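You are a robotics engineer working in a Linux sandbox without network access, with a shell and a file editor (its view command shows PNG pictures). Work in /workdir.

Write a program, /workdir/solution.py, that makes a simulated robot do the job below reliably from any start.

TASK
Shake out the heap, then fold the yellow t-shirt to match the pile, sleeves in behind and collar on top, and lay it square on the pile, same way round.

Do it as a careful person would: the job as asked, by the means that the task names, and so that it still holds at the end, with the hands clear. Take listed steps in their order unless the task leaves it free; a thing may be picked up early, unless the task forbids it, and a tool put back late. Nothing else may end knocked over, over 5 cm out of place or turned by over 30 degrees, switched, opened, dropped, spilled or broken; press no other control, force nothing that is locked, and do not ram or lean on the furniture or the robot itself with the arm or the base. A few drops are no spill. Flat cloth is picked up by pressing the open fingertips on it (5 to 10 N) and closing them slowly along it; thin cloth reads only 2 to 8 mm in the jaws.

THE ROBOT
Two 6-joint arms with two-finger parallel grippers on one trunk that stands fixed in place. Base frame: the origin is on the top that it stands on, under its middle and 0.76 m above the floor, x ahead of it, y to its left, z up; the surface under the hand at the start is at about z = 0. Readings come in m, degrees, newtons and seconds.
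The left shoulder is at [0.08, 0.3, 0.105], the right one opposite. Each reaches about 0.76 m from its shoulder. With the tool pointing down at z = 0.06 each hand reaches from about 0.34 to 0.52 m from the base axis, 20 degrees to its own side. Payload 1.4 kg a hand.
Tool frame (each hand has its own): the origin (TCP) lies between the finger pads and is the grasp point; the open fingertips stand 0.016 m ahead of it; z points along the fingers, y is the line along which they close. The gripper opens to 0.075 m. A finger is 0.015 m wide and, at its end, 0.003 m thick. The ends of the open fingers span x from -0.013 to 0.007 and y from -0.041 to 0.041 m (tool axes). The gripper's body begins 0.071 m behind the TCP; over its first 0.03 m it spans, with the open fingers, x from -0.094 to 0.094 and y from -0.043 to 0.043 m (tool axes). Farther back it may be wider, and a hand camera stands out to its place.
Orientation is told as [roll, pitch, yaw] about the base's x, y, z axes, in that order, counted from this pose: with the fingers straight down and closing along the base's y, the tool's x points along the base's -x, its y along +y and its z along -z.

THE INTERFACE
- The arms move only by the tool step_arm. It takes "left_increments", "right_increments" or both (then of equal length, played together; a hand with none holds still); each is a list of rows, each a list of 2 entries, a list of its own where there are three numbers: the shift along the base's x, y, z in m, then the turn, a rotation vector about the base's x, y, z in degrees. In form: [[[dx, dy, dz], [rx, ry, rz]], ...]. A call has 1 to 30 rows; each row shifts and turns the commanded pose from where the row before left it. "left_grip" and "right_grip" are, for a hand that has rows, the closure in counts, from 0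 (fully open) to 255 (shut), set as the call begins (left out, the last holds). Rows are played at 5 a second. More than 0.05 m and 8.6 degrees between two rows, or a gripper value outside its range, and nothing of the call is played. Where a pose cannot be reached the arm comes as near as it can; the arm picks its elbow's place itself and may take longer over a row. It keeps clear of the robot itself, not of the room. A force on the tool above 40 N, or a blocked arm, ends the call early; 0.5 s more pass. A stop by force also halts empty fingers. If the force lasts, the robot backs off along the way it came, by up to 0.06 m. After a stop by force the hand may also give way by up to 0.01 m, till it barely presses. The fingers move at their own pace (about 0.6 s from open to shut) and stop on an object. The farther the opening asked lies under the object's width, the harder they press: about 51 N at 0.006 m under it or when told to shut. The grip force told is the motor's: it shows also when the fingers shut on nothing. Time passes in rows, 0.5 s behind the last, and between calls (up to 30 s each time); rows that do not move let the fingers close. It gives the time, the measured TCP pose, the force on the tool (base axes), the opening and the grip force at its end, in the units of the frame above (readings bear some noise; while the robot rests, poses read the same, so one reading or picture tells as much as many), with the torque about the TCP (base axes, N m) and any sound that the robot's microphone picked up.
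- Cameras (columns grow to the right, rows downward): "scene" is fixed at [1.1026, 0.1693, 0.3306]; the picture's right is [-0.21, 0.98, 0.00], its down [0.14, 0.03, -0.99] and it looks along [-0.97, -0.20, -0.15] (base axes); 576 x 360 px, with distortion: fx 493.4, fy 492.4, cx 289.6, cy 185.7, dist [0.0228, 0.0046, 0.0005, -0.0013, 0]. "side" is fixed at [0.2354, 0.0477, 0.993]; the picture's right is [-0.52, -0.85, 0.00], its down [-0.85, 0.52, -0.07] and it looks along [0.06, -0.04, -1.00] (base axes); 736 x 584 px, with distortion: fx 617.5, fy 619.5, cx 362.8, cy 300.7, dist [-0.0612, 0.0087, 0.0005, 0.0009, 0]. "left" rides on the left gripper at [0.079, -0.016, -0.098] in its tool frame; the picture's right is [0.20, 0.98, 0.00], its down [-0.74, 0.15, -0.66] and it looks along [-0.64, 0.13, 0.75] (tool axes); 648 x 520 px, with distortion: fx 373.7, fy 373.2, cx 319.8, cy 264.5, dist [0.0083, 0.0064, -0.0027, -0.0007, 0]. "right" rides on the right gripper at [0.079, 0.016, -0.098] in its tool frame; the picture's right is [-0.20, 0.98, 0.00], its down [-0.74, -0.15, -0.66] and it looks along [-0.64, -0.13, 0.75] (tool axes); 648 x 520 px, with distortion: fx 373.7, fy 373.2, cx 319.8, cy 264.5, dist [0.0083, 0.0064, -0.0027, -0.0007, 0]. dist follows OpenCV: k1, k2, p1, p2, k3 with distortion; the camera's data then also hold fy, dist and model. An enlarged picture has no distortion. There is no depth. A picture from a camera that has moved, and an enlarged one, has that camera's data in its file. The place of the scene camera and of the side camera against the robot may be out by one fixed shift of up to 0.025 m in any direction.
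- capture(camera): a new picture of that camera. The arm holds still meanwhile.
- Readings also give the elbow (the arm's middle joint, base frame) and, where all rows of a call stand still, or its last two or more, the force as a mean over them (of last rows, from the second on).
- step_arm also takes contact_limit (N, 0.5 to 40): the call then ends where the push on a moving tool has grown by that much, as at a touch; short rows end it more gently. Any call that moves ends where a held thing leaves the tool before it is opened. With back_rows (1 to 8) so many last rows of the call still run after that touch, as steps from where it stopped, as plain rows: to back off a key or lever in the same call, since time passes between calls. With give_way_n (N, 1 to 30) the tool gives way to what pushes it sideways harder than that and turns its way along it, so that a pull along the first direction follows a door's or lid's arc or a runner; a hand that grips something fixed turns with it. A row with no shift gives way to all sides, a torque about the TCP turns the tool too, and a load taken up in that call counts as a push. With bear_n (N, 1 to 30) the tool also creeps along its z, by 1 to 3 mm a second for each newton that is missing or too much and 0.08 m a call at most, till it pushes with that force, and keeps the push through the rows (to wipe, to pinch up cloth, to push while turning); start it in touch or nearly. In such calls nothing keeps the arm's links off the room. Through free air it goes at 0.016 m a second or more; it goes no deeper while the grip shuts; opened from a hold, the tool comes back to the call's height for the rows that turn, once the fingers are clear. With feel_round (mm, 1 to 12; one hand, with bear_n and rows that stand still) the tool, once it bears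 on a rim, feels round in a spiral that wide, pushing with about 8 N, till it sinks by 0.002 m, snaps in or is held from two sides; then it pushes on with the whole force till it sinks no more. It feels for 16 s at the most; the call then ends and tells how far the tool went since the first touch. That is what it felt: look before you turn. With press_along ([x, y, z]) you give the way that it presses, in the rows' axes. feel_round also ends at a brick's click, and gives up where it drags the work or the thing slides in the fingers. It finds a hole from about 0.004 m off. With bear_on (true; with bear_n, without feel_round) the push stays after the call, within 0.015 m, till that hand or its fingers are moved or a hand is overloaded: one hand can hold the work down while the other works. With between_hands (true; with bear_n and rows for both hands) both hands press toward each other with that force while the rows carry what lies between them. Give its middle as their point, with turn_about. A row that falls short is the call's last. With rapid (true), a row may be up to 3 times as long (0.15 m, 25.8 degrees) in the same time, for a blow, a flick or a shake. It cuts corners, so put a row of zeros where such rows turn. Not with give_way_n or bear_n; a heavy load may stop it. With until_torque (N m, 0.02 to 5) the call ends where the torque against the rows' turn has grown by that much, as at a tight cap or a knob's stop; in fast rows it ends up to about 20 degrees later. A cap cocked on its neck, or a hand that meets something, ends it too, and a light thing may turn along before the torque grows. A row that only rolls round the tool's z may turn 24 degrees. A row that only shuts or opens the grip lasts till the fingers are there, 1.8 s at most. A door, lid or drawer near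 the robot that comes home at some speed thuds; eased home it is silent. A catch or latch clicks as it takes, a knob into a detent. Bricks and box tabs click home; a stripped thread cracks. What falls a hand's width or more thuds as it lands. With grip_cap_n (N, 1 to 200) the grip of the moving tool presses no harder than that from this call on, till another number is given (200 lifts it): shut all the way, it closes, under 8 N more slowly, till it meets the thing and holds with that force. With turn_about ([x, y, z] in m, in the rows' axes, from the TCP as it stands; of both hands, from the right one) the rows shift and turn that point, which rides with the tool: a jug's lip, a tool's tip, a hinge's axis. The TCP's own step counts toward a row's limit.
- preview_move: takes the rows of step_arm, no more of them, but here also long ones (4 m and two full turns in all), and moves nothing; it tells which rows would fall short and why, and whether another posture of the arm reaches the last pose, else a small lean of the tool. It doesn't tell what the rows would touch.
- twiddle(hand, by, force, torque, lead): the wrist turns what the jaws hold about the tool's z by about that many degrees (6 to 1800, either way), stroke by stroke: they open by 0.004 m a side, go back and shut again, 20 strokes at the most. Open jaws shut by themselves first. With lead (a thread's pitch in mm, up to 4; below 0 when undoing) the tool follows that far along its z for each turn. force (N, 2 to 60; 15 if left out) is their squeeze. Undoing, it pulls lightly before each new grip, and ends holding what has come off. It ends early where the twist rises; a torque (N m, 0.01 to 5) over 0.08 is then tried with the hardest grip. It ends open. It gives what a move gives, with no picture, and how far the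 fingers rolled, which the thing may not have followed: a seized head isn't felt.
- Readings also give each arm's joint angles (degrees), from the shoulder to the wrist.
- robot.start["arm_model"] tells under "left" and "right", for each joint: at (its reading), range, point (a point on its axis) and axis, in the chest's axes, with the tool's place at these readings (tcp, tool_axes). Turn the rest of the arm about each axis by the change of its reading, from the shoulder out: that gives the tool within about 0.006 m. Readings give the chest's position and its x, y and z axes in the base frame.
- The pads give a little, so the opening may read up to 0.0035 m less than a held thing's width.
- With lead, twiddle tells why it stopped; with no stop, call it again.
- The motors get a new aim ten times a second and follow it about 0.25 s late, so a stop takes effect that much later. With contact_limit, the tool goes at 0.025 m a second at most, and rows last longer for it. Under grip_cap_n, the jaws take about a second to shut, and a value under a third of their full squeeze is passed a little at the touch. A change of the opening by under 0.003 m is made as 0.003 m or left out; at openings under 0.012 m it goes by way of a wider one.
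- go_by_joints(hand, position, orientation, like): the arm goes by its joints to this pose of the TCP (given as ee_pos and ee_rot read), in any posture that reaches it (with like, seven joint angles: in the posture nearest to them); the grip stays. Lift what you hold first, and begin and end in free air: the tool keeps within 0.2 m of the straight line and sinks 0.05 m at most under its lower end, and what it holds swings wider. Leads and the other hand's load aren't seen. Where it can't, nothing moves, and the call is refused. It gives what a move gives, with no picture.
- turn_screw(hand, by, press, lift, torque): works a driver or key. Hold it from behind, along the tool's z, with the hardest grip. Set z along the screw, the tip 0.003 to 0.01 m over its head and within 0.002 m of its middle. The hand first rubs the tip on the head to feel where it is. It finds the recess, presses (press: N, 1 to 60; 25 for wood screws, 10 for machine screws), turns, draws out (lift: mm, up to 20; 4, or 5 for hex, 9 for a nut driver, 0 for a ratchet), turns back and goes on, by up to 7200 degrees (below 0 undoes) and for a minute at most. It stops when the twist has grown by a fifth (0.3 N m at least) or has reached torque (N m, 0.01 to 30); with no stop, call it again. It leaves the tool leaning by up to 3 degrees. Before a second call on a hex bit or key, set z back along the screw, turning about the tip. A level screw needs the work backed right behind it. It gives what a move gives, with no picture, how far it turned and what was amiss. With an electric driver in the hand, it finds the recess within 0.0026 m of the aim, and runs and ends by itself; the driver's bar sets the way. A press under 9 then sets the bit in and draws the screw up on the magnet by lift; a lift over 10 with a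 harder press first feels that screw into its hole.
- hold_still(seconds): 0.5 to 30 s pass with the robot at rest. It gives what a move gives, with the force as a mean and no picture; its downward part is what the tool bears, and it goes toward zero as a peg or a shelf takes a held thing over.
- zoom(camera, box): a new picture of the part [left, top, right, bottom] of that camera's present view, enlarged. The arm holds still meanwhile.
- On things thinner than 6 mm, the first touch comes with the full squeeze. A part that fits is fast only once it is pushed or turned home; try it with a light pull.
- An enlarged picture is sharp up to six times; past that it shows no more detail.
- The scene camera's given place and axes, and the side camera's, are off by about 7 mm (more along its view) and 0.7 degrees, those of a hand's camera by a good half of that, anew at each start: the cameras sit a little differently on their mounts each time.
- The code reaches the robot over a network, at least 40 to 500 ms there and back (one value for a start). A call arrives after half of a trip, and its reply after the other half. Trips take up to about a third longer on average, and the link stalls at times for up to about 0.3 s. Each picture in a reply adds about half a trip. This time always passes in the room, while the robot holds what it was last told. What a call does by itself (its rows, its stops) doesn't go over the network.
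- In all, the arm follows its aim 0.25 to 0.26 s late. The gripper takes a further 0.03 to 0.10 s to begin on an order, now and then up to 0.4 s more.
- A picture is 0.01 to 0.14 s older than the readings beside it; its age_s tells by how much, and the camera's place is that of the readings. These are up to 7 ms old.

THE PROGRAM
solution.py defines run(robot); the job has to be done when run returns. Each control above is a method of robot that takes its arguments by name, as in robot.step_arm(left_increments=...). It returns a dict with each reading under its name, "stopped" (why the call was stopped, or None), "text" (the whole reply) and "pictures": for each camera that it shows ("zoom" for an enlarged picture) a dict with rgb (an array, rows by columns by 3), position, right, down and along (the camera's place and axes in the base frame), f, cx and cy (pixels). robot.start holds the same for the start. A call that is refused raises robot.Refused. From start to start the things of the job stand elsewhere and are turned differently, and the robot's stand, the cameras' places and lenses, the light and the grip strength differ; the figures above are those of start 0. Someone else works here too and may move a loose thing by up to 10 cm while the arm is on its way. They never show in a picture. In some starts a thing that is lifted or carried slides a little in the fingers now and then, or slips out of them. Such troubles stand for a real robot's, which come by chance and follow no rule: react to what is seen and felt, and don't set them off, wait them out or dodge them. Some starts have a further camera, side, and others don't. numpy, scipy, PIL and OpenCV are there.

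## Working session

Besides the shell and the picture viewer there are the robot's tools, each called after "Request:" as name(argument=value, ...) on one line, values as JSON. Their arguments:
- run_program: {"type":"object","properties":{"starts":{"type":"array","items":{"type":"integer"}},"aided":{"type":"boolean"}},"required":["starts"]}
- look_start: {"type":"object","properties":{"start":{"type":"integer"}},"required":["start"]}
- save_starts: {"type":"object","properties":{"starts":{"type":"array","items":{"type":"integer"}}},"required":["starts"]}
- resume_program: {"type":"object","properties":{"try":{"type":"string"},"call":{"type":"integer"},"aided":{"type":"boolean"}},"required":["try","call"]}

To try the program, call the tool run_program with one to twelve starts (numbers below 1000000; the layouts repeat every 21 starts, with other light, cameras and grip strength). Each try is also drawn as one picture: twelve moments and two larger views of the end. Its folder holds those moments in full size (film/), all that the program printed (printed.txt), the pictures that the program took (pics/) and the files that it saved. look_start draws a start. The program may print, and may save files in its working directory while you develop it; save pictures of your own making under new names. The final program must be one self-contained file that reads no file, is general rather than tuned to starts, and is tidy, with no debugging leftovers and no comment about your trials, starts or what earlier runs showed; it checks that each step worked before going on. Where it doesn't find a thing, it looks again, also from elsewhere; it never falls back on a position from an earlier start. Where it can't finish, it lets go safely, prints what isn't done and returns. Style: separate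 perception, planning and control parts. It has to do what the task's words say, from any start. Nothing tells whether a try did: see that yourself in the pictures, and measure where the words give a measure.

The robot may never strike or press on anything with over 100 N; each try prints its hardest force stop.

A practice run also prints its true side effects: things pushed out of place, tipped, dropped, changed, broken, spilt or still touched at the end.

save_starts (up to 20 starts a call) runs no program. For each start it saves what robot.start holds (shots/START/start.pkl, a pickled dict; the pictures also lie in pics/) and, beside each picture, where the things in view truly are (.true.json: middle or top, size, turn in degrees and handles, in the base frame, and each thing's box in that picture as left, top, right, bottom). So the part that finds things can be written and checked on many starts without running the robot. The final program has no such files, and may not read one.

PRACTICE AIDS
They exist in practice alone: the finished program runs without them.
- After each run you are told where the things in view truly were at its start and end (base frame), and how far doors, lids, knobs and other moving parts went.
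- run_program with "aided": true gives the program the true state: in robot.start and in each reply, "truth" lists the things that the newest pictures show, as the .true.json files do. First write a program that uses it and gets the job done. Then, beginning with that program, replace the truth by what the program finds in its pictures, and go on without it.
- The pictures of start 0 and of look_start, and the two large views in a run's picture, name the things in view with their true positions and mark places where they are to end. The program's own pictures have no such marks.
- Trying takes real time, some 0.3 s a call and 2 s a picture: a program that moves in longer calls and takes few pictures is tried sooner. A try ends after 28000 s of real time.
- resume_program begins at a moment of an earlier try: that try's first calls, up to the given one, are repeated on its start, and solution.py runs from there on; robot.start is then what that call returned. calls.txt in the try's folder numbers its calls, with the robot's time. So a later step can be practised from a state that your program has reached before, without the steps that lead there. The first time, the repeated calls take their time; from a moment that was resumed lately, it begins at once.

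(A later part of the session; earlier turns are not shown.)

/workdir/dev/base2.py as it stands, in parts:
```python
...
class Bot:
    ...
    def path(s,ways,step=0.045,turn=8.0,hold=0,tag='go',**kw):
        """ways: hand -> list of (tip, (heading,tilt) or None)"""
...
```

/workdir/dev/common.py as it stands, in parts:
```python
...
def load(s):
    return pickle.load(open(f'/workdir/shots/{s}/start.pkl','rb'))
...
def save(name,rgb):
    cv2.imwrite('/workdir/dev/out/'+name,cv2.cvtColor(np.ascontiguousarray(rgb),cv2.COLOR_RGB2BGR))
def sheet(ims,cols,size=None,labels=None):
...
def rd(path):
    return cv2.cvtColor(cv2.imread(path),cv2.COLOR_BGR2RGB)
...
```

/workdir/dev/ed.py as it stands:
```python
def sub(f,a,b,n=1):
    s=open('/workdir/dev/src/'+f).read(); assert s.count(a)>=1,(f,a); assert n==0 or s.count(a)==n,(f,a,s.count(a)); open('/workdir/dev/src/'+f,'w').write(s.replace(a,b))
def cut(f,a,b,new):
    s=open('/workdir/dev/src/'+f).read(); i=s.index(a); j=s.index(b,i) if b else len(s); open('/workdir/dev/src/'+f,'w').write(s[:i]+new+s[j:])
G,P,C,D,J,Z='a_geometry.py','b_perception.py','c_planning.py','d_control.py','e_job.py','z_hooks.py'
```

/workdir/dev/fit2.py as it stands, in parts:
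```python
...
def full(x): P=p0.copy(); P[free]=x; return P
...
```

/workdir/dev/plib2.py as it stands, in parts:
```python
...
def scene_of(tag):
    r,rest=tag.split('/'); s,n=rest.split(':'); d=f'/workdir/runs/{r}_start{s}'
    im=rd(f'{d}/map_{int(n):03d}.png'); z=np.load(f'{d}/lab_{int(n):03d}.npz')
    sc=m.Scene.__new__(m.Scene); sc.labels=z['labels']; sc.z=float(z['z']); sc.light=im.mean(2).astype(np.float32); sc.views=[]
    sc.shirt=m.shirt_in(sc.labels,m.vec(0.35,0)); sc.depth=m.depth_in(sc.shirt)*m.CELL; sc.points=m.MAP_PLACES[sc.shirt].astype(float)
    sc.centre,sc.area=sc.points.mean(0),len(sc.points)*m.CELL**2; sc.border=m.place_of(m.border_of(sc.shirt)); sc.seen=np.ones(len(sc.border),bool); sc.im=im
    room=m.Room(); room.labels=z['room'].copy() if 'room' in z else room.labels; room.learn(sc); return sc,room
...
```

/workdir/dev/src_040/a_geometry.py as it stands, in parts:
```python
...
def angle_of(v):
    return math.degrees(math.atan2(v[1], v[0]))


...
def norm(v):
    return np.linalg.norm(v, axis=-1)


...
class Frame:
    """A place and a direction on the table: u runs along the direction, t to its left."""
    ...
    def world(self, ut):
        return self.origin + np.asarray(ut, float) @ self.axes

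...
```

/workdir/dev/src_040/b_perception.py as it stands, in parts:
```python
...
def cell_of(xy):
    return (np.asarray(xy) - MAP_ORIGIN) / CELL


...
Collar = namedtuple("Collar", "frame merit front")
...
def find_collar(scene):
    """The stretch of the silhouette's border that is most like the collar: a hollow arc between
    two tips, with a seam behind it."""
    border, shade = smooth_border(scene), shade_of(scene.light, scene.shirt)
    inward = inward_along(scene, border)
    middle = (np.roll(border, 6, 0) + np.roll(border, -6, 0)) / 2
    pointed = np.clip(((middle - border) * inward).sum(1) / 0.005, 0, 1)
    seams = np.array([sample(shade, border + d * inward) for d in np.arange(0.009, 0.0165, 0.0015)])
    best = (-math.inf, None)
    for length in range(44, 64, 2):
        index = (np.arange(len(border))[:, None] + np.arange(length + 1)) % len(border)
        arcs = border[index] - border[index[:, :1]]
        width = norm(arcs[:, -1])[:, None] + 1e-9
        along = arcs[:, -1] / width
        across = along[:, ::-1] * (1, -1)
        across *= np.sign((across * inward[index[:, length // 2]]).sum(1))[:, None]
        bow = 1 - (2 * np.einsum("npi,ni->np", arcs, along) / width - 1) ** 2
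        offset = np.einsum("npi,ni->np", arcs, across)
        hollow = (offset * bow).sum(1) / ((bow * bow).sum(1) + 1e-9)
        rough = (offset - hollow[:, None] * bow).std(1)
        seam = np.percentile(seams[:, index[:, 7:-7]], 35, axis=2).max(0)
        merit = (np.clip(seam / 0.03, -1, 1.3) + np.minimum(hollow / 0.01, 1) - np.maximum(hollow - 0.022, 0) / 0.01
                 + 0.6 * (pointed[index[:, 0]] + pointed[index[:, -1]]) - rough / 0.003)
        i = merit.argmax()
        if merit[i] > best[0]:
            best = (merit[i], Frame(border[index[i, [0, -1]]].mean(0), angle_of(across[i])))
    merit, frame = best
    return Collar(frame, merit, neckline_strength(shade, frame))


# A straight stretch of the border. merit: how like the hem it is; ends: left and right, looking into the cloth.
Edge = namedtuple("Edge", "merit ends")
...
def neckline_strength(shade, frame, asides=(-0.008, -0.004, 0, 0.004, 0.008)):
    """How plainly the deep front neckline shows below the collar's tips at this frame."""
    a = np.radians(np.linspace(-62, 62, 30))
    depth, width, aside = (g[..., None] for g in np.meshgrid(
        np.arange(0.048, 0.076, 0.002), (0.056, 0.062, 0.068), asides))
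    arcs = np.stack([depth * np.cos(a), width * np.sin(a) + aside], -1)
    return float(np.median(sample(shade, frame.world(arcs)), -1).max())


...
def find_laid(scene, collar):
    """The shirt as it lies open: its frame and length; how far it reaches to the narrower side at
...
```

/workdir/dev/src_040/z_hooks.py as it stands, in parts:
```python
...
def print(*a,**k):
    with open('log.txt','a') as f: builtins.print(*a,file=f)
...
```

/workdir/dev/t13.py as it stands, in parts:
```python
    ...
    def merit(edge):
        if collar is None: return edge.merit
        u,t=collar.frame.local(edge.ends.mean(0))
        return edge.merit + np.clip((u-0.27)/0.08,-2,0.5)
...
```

```bash
cd /workdir/dev; cat plib2.py; cat > zm.py <<'EOF'
import sys
from plib2 import *
ims=[]
for k in sys.argv[1].split(','):
    sc=scene_of(k); run,r=k.split('/'); s,n=r.split(':'); im=rd(f'../runs/{run}_start{s}/map_%03d.png'%int(n)); c=m.cell_of(sc.centre).astype(int); R=135
    a=im[max(c[0]-R,0):c[0]+R,c[1]-R:c[1]+R][::-1,::-1].astype(np.float32); a=np.clip(a*235/np.percentile(a,99),0,255).astype(np.uint8); a=cv2.resize(a,(400,400),interpolation=cv2.INTER_CUBIC); cv2.putText(a,k,(2,14),0,0.5,(255,0,0),1); ims.append(a)
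save('m.png',sheet(ims,4))
EOF
python3 zm.py 040/0:42,040/3:56,040/3:70,040/3:84,040/37:45,040/37:61,040/37:97,040/12:68
```

```text
import sys,glob,re,types; sys.path.insert(0,'/workdir')
from common import *
import solution as m
def scene_of(tag):
    r,rest=tag.split('/'); s,n=rest.split(':'); d=f'/workdir/runs/{r}_start{s}'
    im=rd(f'{d}/map_{int(n):03d}.png'); z=np.load(f'{d}/lab_{int(n):03d}.npz')
    sc=m.Scene.__new__(m.Scene); sc.labels=z['labels']; sc.z=float(z['z']); sc.light=im.mean(2).astype(np.float32); sc.views=[]
    sc.shirt=m.shirt_in(sc.labels,m.vec(0.35,0)); sc.depth=m.depth_in(sc.shirt)*m.CELL; sc.points=m.MAP_PLACES[sc.shirt].astype(float)
    sc.centre,sc.area=sc.points.mean(0),len(sc.points)*m.CELL**2; sc.border=m.place_of(m.border_of(sc.shirt)); sc.seen=np.ones(len(sc.border),bool); sc.im=im
    room=m.Room(); room.labels=z['room'].copy() if 'room' in z else room.labels; room.learn(sc); return sc,room
def tile(sc,text,W=200,box=(0.08,0.66,-0.33,0.25)):
    x0,x1,y0,y1=box; im=sc.im[int((x0+0.1)/0.002):int((x1+0.1)/0.002),int((y0+0.7)/0.002):int((y1+0.7)/0.002)][::-1,::-1]
    im=cv2.resize(im,(W,W),interpolation=cv2.INTER_AREA).astype(np.float32); im=np.clip(im*215/np.percentile(im,99),0,255).astype(np.uint8).copy()
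    for k,t in enumerate(text.split('\n')): cv2.putText(im,t,(2,12+13*k),0,0.42,(255,0,0),1)
    return imTraceback (most recent call last):
  File "/workdir/dev/zm.py", line 5, in <module>
    sc=scene_of(k); run,r=k.split('/'); s,n=r.split(':'); im=rd(f'../runs/{run}_start{s}/map_%03d.png'%int(n)); c=m.cell_of(sc.centre).astype(int); R=135
                                                                                                                            ^^^^^^^^^
AttributeError: 'tuple' object has no attribute 'centre'
```

View /workdir/dev/out/m.png

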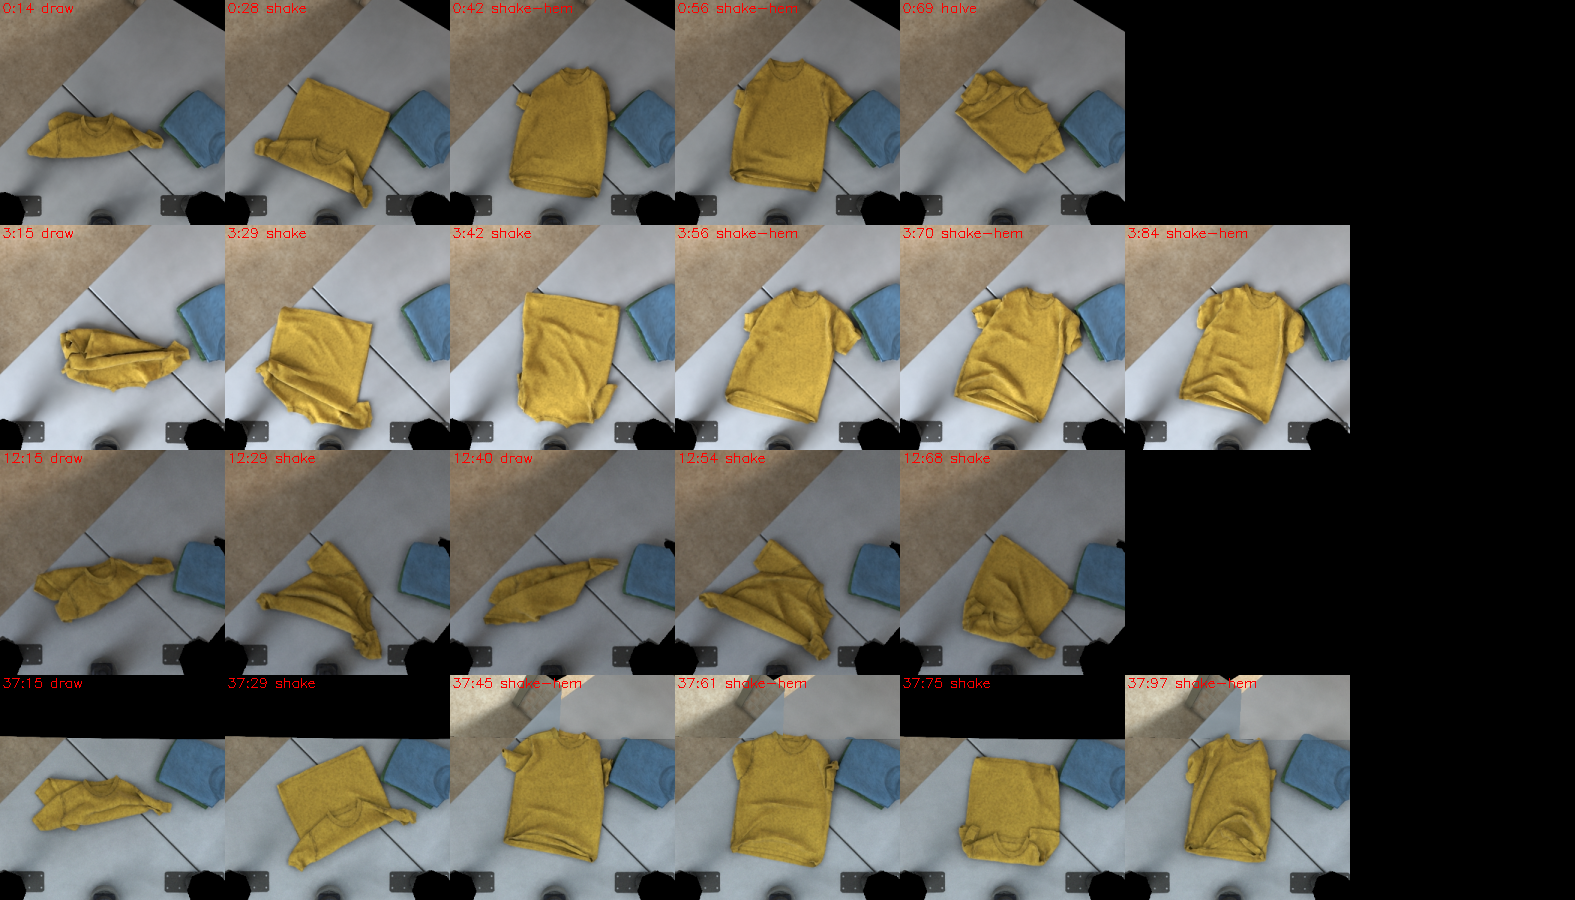

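```bash
cd /workdir/dev; sed -i 's/sc=scene_of(k);/sc=scene_of(k)[0];/' zm.py; python3 zm.py 040/0:42,040/3:56,040/3:70,040/3:84,040/37:45,040/37:61,040/37:97,040/12:68
```

```text
(no output)
```

View /workdir/dev/out/m.png

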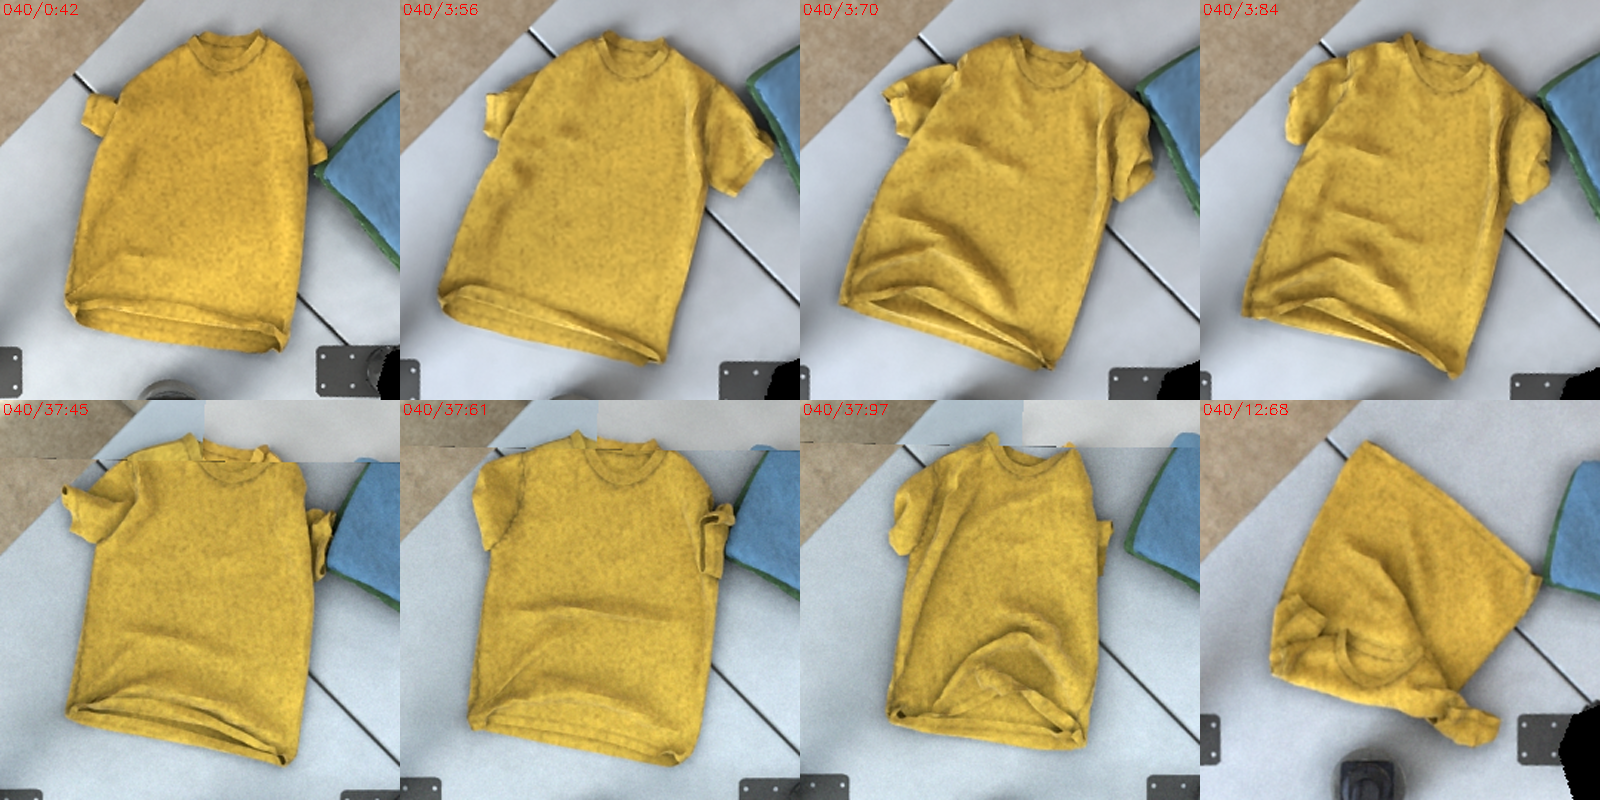

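```bash
cd /workdir/dev; cat > cds.py <<'EOF'
"""collects (tag, move, truth) for scenes after spreading moves"""
import glob,re,pickle,os,numpy as np
out=[]
for d in sorted(glob.glob('../runs/0[234]*_start*')):
    run,s=d.split('/')[-1].split('_start')
    if int(run)<24 or not os.path.exists(d+'/log.txt'): continue
    last=''
    for l in open(d+'/log.txt'):
        mm=re.match(r'\s+MOVE (\S*)',l)
        if mm: last=mm[1]
        mm=re.match(r'\s+LOOK (\d+) views (\d+) area ([\d.]+).*open ([\d.]+) neck (\[.*?\]) own (\[\[.*\]\])',l)
        if mm and os.path.exists(d+'/lab_%03d.npz'%int(mm[1])):
            out.append(dict(tag=f'{run}/{s}:{mm[1]}',move=last,area=float(mm[3]),open=float(mm[4]),neck=np.array(eval(mm[5])),own=np.array(eval(mm[6])))); last=''
pickle.dump(out,open('cds.pkl','wb'))
import collections; print(collections.Counter(o['move'] for o in out))
EOF
python3 cds.py
```

```text
Counter({'shake-hem': 82, '': 69, 'shake': 64, 'tuck': 59, 'draw': 57, 'halve': 43, 'smooth': 26, 'wrap': 21, 'carry': 9, 'smooth-collar': 8, 'two': 6, 'double': 4, 'lift': 3, 'lay': 2, 'fold': 1})
```

```bash
cd /workdir/dev; cat > cev.py <<'EOF'
import pickle,sys
from plib2 import *
from multiprocessing import Pool
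D=[o for o in pickle.load(open('cds.pkl','rb')) if o['move'] in ('shake-hem','shake','smooth','smooth-collar','draw')]
def one(o):
    sc,room=scene_of(o['tag']); c=m.find_collar(sc); err=m.norm(c.frame.world((0.012,0))-o['neck'][:2])
    h=o['own'][:,:2]; a=h[1]-h[0]; b=o['neck'][:2]-h[:2].mean(0); hand=np.sign(a[0]*b[1]-a[1]*b[0])
    laid=m.find_laid(sc,c); return o['tag'],o['move'],o['open'],round(err,3),round(float(c.merit),2),round(c.front,3),int(hand),round(m.norm(b),2),[round(float(x),3) for x in laid[1:]]
if __name__=='__main__':
    R=Pool(2).map(one,D); pickle.dump(R,open(sys.argv[1],'wb'))
    for r in R:
        if r[7]>0.36 and (r[3]>0.025 or r[4]<2.65 or (r[5]>0.052)!=(r[6]==R[-3][6])): print(*r)
    print(len(R),'shown',sum(r[4]>2.65 for r in R),'false',[(r[0],r[1],r[3],r[4]) for r in R if r[4]>2.65 and r[3]>0.035])
EOF
time python3 cev.py /tmp/c0.pkl; rm -f log.txt
```

```text
026/47:17 shake-hem 0.89 0.004 3.21 0.075 1 0.42 [0.439, 0.155, 1.0, 0.034]
029/12:29 shake 0.87 0.006 2.8 0.021 -1 0.38 [0.401, 0.158, 0.999, 0.152]
029/12:61 shake-hem 0.89 0.011 2.51 0.074 1 0.4 [0.415, 0.149, 0.975, 0.049]
029/12:90 shake-hem 0.81 0.196 2.12 0.006 -1 0.37 [0.33, 0.195, 0.961, 0.156]
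029/12:105 shake-hem 0.82 0.012 2.35 0.022 -1 0.38 [0.401, 0.15, 0.999, 0.087]
029/16:75 shake-hem 0.83 0.004 3.31 0.082 1 0.39 [0.411, 0.151, 1.0, 0.053]
029/19:29 shake 0.9 0.395 2.04 0.008 -1 0.39 [0.403, 0.181, 0.942, 0.045]
029/19:43 shake-hem 0.86 0.01 3.22 0.069 1 0.39 [0.406, 0.161, 0.999, 0.042]
029/2:48 shake-hem 0.89 0.002 3.26 0.079 1 0.4 [0.416, 0.161, 1.0, 0.03]
029/26:56 shake-hem 0.87 0.004 3.2 0.072 1 0.4 [0.43, 0.153, 1.0, 0.084]
029/27:47 shake-hem 0.94 0.005 3.04 0.055 1 0.42 [0.434, 0.157, 1.0, 0.06]
029/3:59 shake-hem 0.85 0.362 1.96 0.03 1 0.38 [0.409, 0.173, 0.921, 0.103]
029/3:73 shake-hem 0.82 0.007 2.45 0.007 1 0.39 [0.419, 0.142, 0.993, 0.172]
029/3:88 shake-hem 0.84 0.003 3.08 0.063 1 0.39 [0.42, 0.15, 0.996, 0.165]
029/31:43 shake-hem 0.9 0.005 3.34 0.085 1 0.4 [0.435, 0.154, 1.0, 0.033]
029/34:61 shake-hem 0.8 0.012 3.16 0.068 1 0.38 [0.43, 0.136, 0.98, 0.109]
029/39:43 shake 0.87 0.003 3.33 0.018 -1 0.42 [0.426, 0.151, 0.997, 0.051]
029/39:58 shake-hem 0.89 0.005 3.38 0.07 1 0.41 [0.427, 0.155, 1.0, 0.092]
029/4:50 shake-hem 0.8 0.01 3.34 0.067 1 0.41 [0.432, 0.138, 0.985, 0.136]
036/0:47 shake-hem 0.86 0.01 3.29 0.085 1 0.4 [0.426, 0.153, 0.993, 0.043]
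036/0:107 smooth-collar 0.54 0.015 2.99 0.061 1 0.4 [0.411, 0.096, 0.752, 0.249]
036/0:112 smooth 0.54 0.015 3.02 0.064 1 0.4 [0.411, 0.096, 0.753, 0.245]
036/12:48 shake-hem 0.84 0.005 3.34 0.078 1 0.38 [0.399, 0.155, 1.0, 0.043]
036/12:64 smooth 0.84 0.003 3.32 0.057 1 0.41 [0.428, 0.153, 1.0, 0.064]
036/13:65 smooth 0.81 0.006 3.28 0.069 1 0.42 [0.43, 0.142, 1.0, 0.072]
036/13:133 smooth-collar 0.59 0.007 3.19 0.063 1 0.43 [0.425, 0.094, 0.788, 0.156]
036/13:149 smooth 0.64 0.004 3.25 0.065 1 0.42 [0.426, 0.113, 0.9, 0.091]
036/13:154 smooth 0.64 0.005 3.27 0.064 1 0.42 [0.425, 0.114, 0.895, 0.091]
036/17:85 smooth 0.79 0.001 3.26 0.066 1 0.4 [0.433, 0.149, 1.0, 0.199]
036/17:100 smooth 0.76 0.009 3.3 0.072 1 0.4 [0.424, 0.143, 1.0, 0.179]
036/17:165 smooth 0.83 0.006 3.25 0.085 1 0.42 [0.429, 0.152, 1.0, 0.069]
036/19:32 shake 0.87 0.006 2.34 0.018 -1 0.38 [0.389, 0.156, 0.995, 0.069]
036/19:66 smooth 0.85 0.004 3.28 0.062 1 0.42 [0.429, 0.152, 1.0, 0.141]
036/19:90 draw 0.38 0.18 1.24 0.043 1 0.38 [0.134, 0.0, 0.996, 0.043]
036/19:106 shake 0.54 0.24 1.76 0.008 -1 0.38 [0.269, 0.094, 0.803, 0.099]
036/19:170 smooth 0.78 0.002 2.81 0.065 1 0.41 [0.423, 0.131, 0.993, 0.091]
036/2:48 shake-hem 0.79 0.002 3.29 0.078 1 0.39 [0.408, 0.148, 0.997, 0.036]
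036/2:132 shake-hem 0.69 0.349 1.92 0.044 -1 0.38 [0.372, 0.167, 0.873, 0.093]
036/2:148 shake-hem 0.68 0.239 1.53 0.056 -1 0.37 [0.26, 0.172, 1.0, 0.091]
036/2:164 shake-hem 0.71 0.24 1.62 0.052 -1 0.37 [0.264, 0.182, 1.0, 0.093]
036/29:47 shake-hem 0.85 0.001 3.32 0.075 1 0.38 [0.399, 0.161, 1.0, 0.031]
036/29:101 smooth-collar 0.58 0.013 2.46 0.046 1 0.4 [0.41, 0.114, 0.857, 0.068]
036/29:119 shake-hem 0.82 0.019 3.24 0.057 1 0.39 [0.417, 0.148, 0.999, 0.079]
036/3:32 shake 0.87 0.004 3.39 0.036 -1 0.38 [0.411, 0.159, 0.995, 0.141]
036/3:48 shake-hem 0.76 0.321 1.76 0.004 1 0.37 [0.374, 0.149, 0.915, 0.169]
036/3:64 shake-hem 0.85 0.006 2.86 0.055 1 0.4 [0.415, 0.152, 0.997, 0.124]
036/3:80 smooth 0.81 0.0 3.23 0.056 1 0.41 [0.427, 0.145, 1.0, 0.168]
036/3:96 smooth 0.76 0.004 3.23 0.063 1 0.41 [0.425, 0.141, 1.0, 0.207]
036/3:150 smooth-collar 0.46 0.017 3.2 0.072 1 0.39 [0.4, 0.077, 0.676, 0.244]
036/35:84 smooth 0.83 0.006 3.33 0.083 1 0.42 [0.439, 0.152, 1.0, 0.04]
036/37:77 shake-hem 0.82 0.018 3.03 0.079 1 0.38 [0.405, 0.152, 1.0, 0.078]
036/37:95 smooth 0.71 0.012 3.14 0.063 1 0.41 [0.419, 0.131, 0.96, 0.083]
036/37:113 smooth 0.77 0.023 3.21 0.063 1 0.4 [0.407, 0.141, 0.991, 0.082]
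036/4:79 shake-hem 0.82 0.15 2.16 0.038 1 0.4 [0.437, 0.15, 0.864, 0.191]
036/4:95 shake-hem 0.85 0.014 3.32 0.07 1 0.41 [0.429, 0.135, 0.997, 0.102]
036/4:111 smooth 0.76 0.004 3.28 0.075 1 0.42 [0.432, 0.134, 0.993, 0.188]
036/4:126 smooth 0.73 0.003 3.33 0.082 1 0.42 [0.432, 0.137, 0.97, 0.18]
036/5:48 shake-hem 0.81 0.006 3.22 0.067 1 0.37 [0.395, 0.158, 1.0, 0.033]
036/5:64 smooth 0.83 0.003 3.27 0.07 1 0.42 [0.427, 0.155, 1.0, 0.03]
036/5:123 smooth-collar 0.65 0.01 2.27 0.006 1 0.39 [0.414, 0.116, 0.899, 0.066]
036/5:139 shake-hem 0.91 0.009 3.27 0.06 1 0.4 [0.414, 0.149, 1.0, 0.054]
039/10:43 shake-hem 0.91 0.009 3.24 0.076 1 0.41 [0.439, 0.157, 1.0, 0.036]
039/12:43 shake-hem 0.79 0.017 2.65 0.057 1 0.38 [0.408, 0.142, 0.999, 0.07]
039/12:57 shake-hem 0.86 0.006 2.55 0.054 1 0.4 [0.415, 0.152, 0.995, 0.094]
039/12:85 shake-hem 0.85 0.007 2.93 0.075 1 0.38 [0.409, 0.143, 0.989, 0.131]
039/15:43 shake-hem 0.8 0.01 3.38 0.074 1 0.39 [0.4, 0.152, 0.999, 0.035]
039/17:71 shake-hem 0.81 0.004 3.18 0.064 1 0.39 [0.42, 0.146, 0.997, 0.17]
039/19:29 shake 0.89 0.012 3.3 0.018 -1 0.39 [0.408, 0.159, 1.0, 0.049]
039/19:43 shake-hem 0.82 0.008 3.3 0.069 1 0.39 [0.402, 0.151, 0.999, 0.087]
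039/19:57 smooth 0.81 0.007 3.22 0.059 1 0.41 [0.428, 0.155, 0.994, 0.065]
039/2:43 shake-hem 0.9 0.007 3.26 0.069 1 0.4 [0.415, 0.159, 0.999, 0.033]
039/29:28 shake 0.86 0.007 3.27 0.014 -1 0.38 [0.408, 0.156, 1.0, 0.081]
039/29:47 shake-hem 0.86 0.002 3.29 0.074 1 0.38 [0.399, 0.16, 1.0, 0.029]
039/37:31 shake 0.84 0.387 1.65 0.012 -1 0.38 [0.398, 0.136, 0.972, 0.074]
039/37:47 shake-hem 0.8 0.01 3.25 0.057 1 0.37 [0.412, 0.155, 0.995, 0.042]
039/4:28 shake 0.89 0.01 3.2 0.029 -1 0.38 [0.403, 0.161, 1.0, 0.11]
039/4:43 shake-hem 0.85 0.006 3.33 0.077 1 0.39 [0.414, 0.153, 1.0, 0.127]
039/5:43 shake-hem 0.82 0.007 3.36 0.066 1 0.39 [0.41, 0.155, 1.0, 0.038]
039/6:28 shake 0.86 0.013 1.89 0.078 -1 0.38 [0.383, 0.158, 0.999, 0.058]
039/7:29 shake 0.92 0.005 3.28 0.011 -1 0.41 [0.417, 0.159, 0.999, 0.076]
039/7:43 shake-hem 0.81 0.004 3.32 0.069 1 0.41 [0.432, 0.135, 0.988, 0.105]
039/7:57 smooth 0.72 0.004 3.32 0.058 1 0.4 [0.42, 0.125, 0.952, 0.061]
039/7:72 smooth 0.74 0.004 3.26 0.066 1 0.4 [0.421, 0.123, 0.965, 0.046]
039/7:85 shake-hem 0.75 0.005 3.11 0.056 1 0.4 [0.407, 0.124, 0.961, 0.073]
039/7:99 smooth 0.73 0.003 3.21 0.065 1 0.4 [0.42, 0.124, 0.956, 0.059]
039/7:114 smooth 0.76 0.008 3.28 0.073 1 0.41 [0.423, 0.128, 0.986, 0.053]
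040/0:42 shake-hem 0.79 0.164 2.16 0.002 1 0.4 [0.389, 0.193, 0.885, 0.047]
040/0:56 shake-hem 0.87 0.009 3.26 0.084 1 0.41 [0.425, 0.145, 0.993, 0.056]
040/10:43 shake-hem 0.87 0.011 3.3 0.072 1 0.38 [0.405, 0.158, 1.0, 0.044]
040/17:43 shake-hem 0.87 0.006 3.26 0.075 1 0.4 [0.413, 0.155, 1.0, 0.068]
040/2:43 shake-hem 0.91 0.002 3.26 0.077 1 0.41 [0.438, 0.159, 1.0, 0.033]
040/29:44 shake-hem 0.91 0.006 3.3 0.075 1 0.38 [0.432, 0.161, 0.998, 0.027]
040/3:42 shake 0.83 0.003 3.32 0.027 -1 0.41 [0.424, 0.14, 0.999, 0.124]
040/3:56 shake-hem 0.85 0.415 1.85 0.016 1 0.4 [0.422, 0.112, 0.933, 0.041]
040/3:70 shake-hem 0.83 0.013 2.43 0.049 1 0.4 [0.417, 0.145, 0.996, 0.1]
040/3:84 shake-hem 0.83 0.006 3.13 0.057 1 0.41 [0.408, 0.144, 1.0, 0.115]
040/35:43 shake-hem 0.9 0.003 3.3 0.093 1 0.39 [0.415, 0.159, 1.0, 0.037]
040/37:45 shake-hem 0.83 0.01 2.08 0.068 1 0.39 [0.408, 0.15, 1.0, 0.045]
040/5:29 shake 0.9 0.002 3.27 0.009 -1 0.4 [0.408, 0.156, 1.0, 0.067]
040/5:43 shake-hem 0.92 0.006 3.34 0.071 1 0.41 [0.432, 0.159, 1.0, 0.028]
040/6:46 shake-hem 0.89 0.008 3.16 0.084 1 0.41 [0.433, 0.16, 1.0, 0.055]
040/9:49 shake-hem 0.85 0.01 3.04 0.07 1 0.38 [0.405, 0.155, 1.0, 0.036]
237 shown 135 false [('029/4:15', 'draw', np.float64(0.219), 2.75)]
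real	0m22.697s
user	0m40.790s
sys	0m1.910s
```

```bash
cd /workdir/dev; cat > /tmp/e.py <<'EOF'
from ed import *
sub(P,'''    best = (-math.inf, None)
    for length in range(44, 64, 2):''','''    merits, frames = np.full(len(border), -np.inf), np.zeros((len(border), 4))
    for length in range(34, 64, 2):''')
cut(P,'''        i = merit.argmax()
        if merit[i] > best[0]:''','''# A straight stretch of the border.''','''        better = merit > merits[index[:, length // 2]]
        merits[index[better, length // 2]] = merit[better]
        frames[index[better, length // 2]] = np.c_[border[index[:, [0, -1]]].mean(1), across][better]
    peaks = np.flatnonzero(merits == ndimage.maximum_filter1d(merits, 15, mode="wrap"))
    collars = []
    for i in peaks[np.argsort(-merits[peaks])[:8]]:
        frame = Frame(frames[i, :2], angle_of(frames[i, 2:]))
        front = neckline_strength(shade, frame)
        collars.append(Collar(frame, merits[i] + np.interp(front, (0.04, 0.06), (0, 0.7)), front))
    return max(collars, key=lambda collar: collar.merit)


''')
sub(P,"np.arange(0.048, 0.076, 0.002), (0.056, 0.062, 0.068), asides))","np.arange(0.046, 0.076, 0.002), (0.044, 0.05, 0.056, 0.062, 0.068), asides))")
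EOF
PYTHONPATH=. python3 /tmp/e.py; sed -n '/^def find_collar/,/^# A straight/p' src/b_perception.py | tail -22; python3 build.py; cat > cev2.py <<'EOF'
import pickle,sys,numpy as np
R=pickle.load(open(sys.argv[1],'rb'))
F=[r for r in R if r[2]>0.74 and r[7]>0.36 and r[6]==1]; B=[r for r in R if r[2]>0.74 and r[7]>0.36 and r[6]==-1]
print('front',len(F),'missed',[(r[0],float(r[3]),r[4],r[5]) for r in F if r[3]>0.025 or r[4]<2.65 or r[5]<0.052])
print('back',len(B),[(r[0],float(r[3]),r[4],r[5]) for r in B if r[3]>0.025 or r[4]<2.65 or r[5]>0.04])
print('shown',sum(r[4]>2.65 for r in R),'false',[(r[0],r[1],float(r[3]),r[4],r[5]) for r in R if r[4]>2.65 and r[3]>0.035])
EOF
python3 cev.py /tmp/c1.pkl >/dev/null; python3 cev2.py /tmp/c0.pkl; echo; python3 cev2.py /tmp/c1.pkl; rm -f log.txt
```

```text
        across = along[:, ::-1] * (1, -1)
        across *= np.sign((across * inward[index[:, length // 2]]).sum(1))[:, None]
        bow = 1 - (2 * np.einsum("npi,ni->np", arcs, along) / width - 1) ** 2
        offset = np.einsum("npi,ni->np", arcs, across)
        hollow = (offset * bow).sum(1) / ((bow * bow).sum(1) + 1e-9)
        rough = (offset - hollow[:, None] * bow).std(1)
        seam = np.percentile(seams[:, index[:, 7:-7]], 35, axis=2).max(0)
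        merit = (np.clip(seam / 0.03, -1, 1.3) + np.minimum(hollow / 0.01, 1) - np.maximum(hollow - 0.022, 0) / 0.01
                 + 0.6 * (pointed[index[:, 0]] + pointed[index[:, -1]]) - rough / 0.003)
        better = merit > merits[index[:, length // 2]]
        merits[index[better, length // 2]] = merit[better]
        frames[index[better, length // 2]] = np.c_[border[index[:, [0, -1]]].mean(1), across][better]
    peaks = np.flatnonzero(merits == ndimage.maximum_filter1d(merits, 15, mode="wrap"))
    collars = []
    for i in peaks[np.argsort(-merits[peaks])[:8]]:
        frame = Frame(frames[i, :2], angle_of(frames[i, 2:]))
        front = neckline_strength(shade, frame)
        collars.append(Collar(frame, merits[i] + np.interp(front, (0.04, 0.06), (0, 0.7)), front))
    return max(collars, key=lambda collar: collar.merit)


# A straight stretch of the border. merit: how like the hem it is; ends: left and right, looking into the cloth.
front 72 missed [('029/12:47', 0.003, 3.09, 0.046), ('029/12:61', 0.011, 2.51, 0.074), ('029/3:59', 0.362, 1.96, 0.03), ('029/3:73', 0.007, 2.45, 0.007), ('036/3:48', 0.321, 1.76, 0.004), ('036/4:79', 0.15, 2.16, 0.038), ('039/12:57', 0.006, 2.55, 0.054), ('039/12:71', 0.007, 3.13, 0.042), ('040/0:42', 0.164, 2.16, 0.002), ('040/3:56', 0.415, 1.85, 0.016), ('040/3:70', 0.013, 2.43, 0.049), ('040/37:45', 0.01, 2.08, 0.068), ('040/37:61', 0.011, 2.79, 0.037)]
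back 15 [('029/12:90', 0.196, 2.12, 0.006), ('029/12:105', 0.012, 2.35, 0.022), ('029/19:29', 0.395, 2.04, 0.008), ('036/19:32', 0.006, 2.34, 0.018), ('039/37:31', 0.387, 1.65, 0.012), ('039/6:28', 0.013, 1.89, 0.078)]
shown 135 false [('029/4:15', 'draw', 0.219, 2.75, 0.021)]

front 72 missed [('036/4:79', 0.15, 2.86, 0.069), ('040/37:61', 0.011, 2.95, 0.045)]
back 15 [('029/12:90', 0.197, 3.06, 0.075), ('029/19:29', 0.207, 2.68, 0.114), ('036/19:32', 0.177, 2.63, 0.1), ('039/37:31', 0.103, 2.12, 0.004), ('039/6:28', 0.078, 2.85, 0.053)]
shown 165 false [('029/12:90', 'shake-hem', 0.197, 3.06, 0.075), ('029/19:15', 'draw', 0.239, 2.89, 0.074), ('029/19:29', 'shake', 0.207, 2.68, 0.114), ('029/20:54', 'shake', 0.092, 3.07, 0.097), ('029/34:15', 'draw', 0.166, 3.14, 0.073), ('036/0:15', 'draw', 0.128, 3.29, 0.063), ('036/37:15', 'draw', 0.2, 2.71, 0.007), ('036/37:31', 'shake', 0.168, 2.77, 0.08), ('036/4:79', 'shake-hem', 0.15, 2.86, 0.069), ('039/6:28', 'shake', 0.078, 2.85, 0.053)]
```

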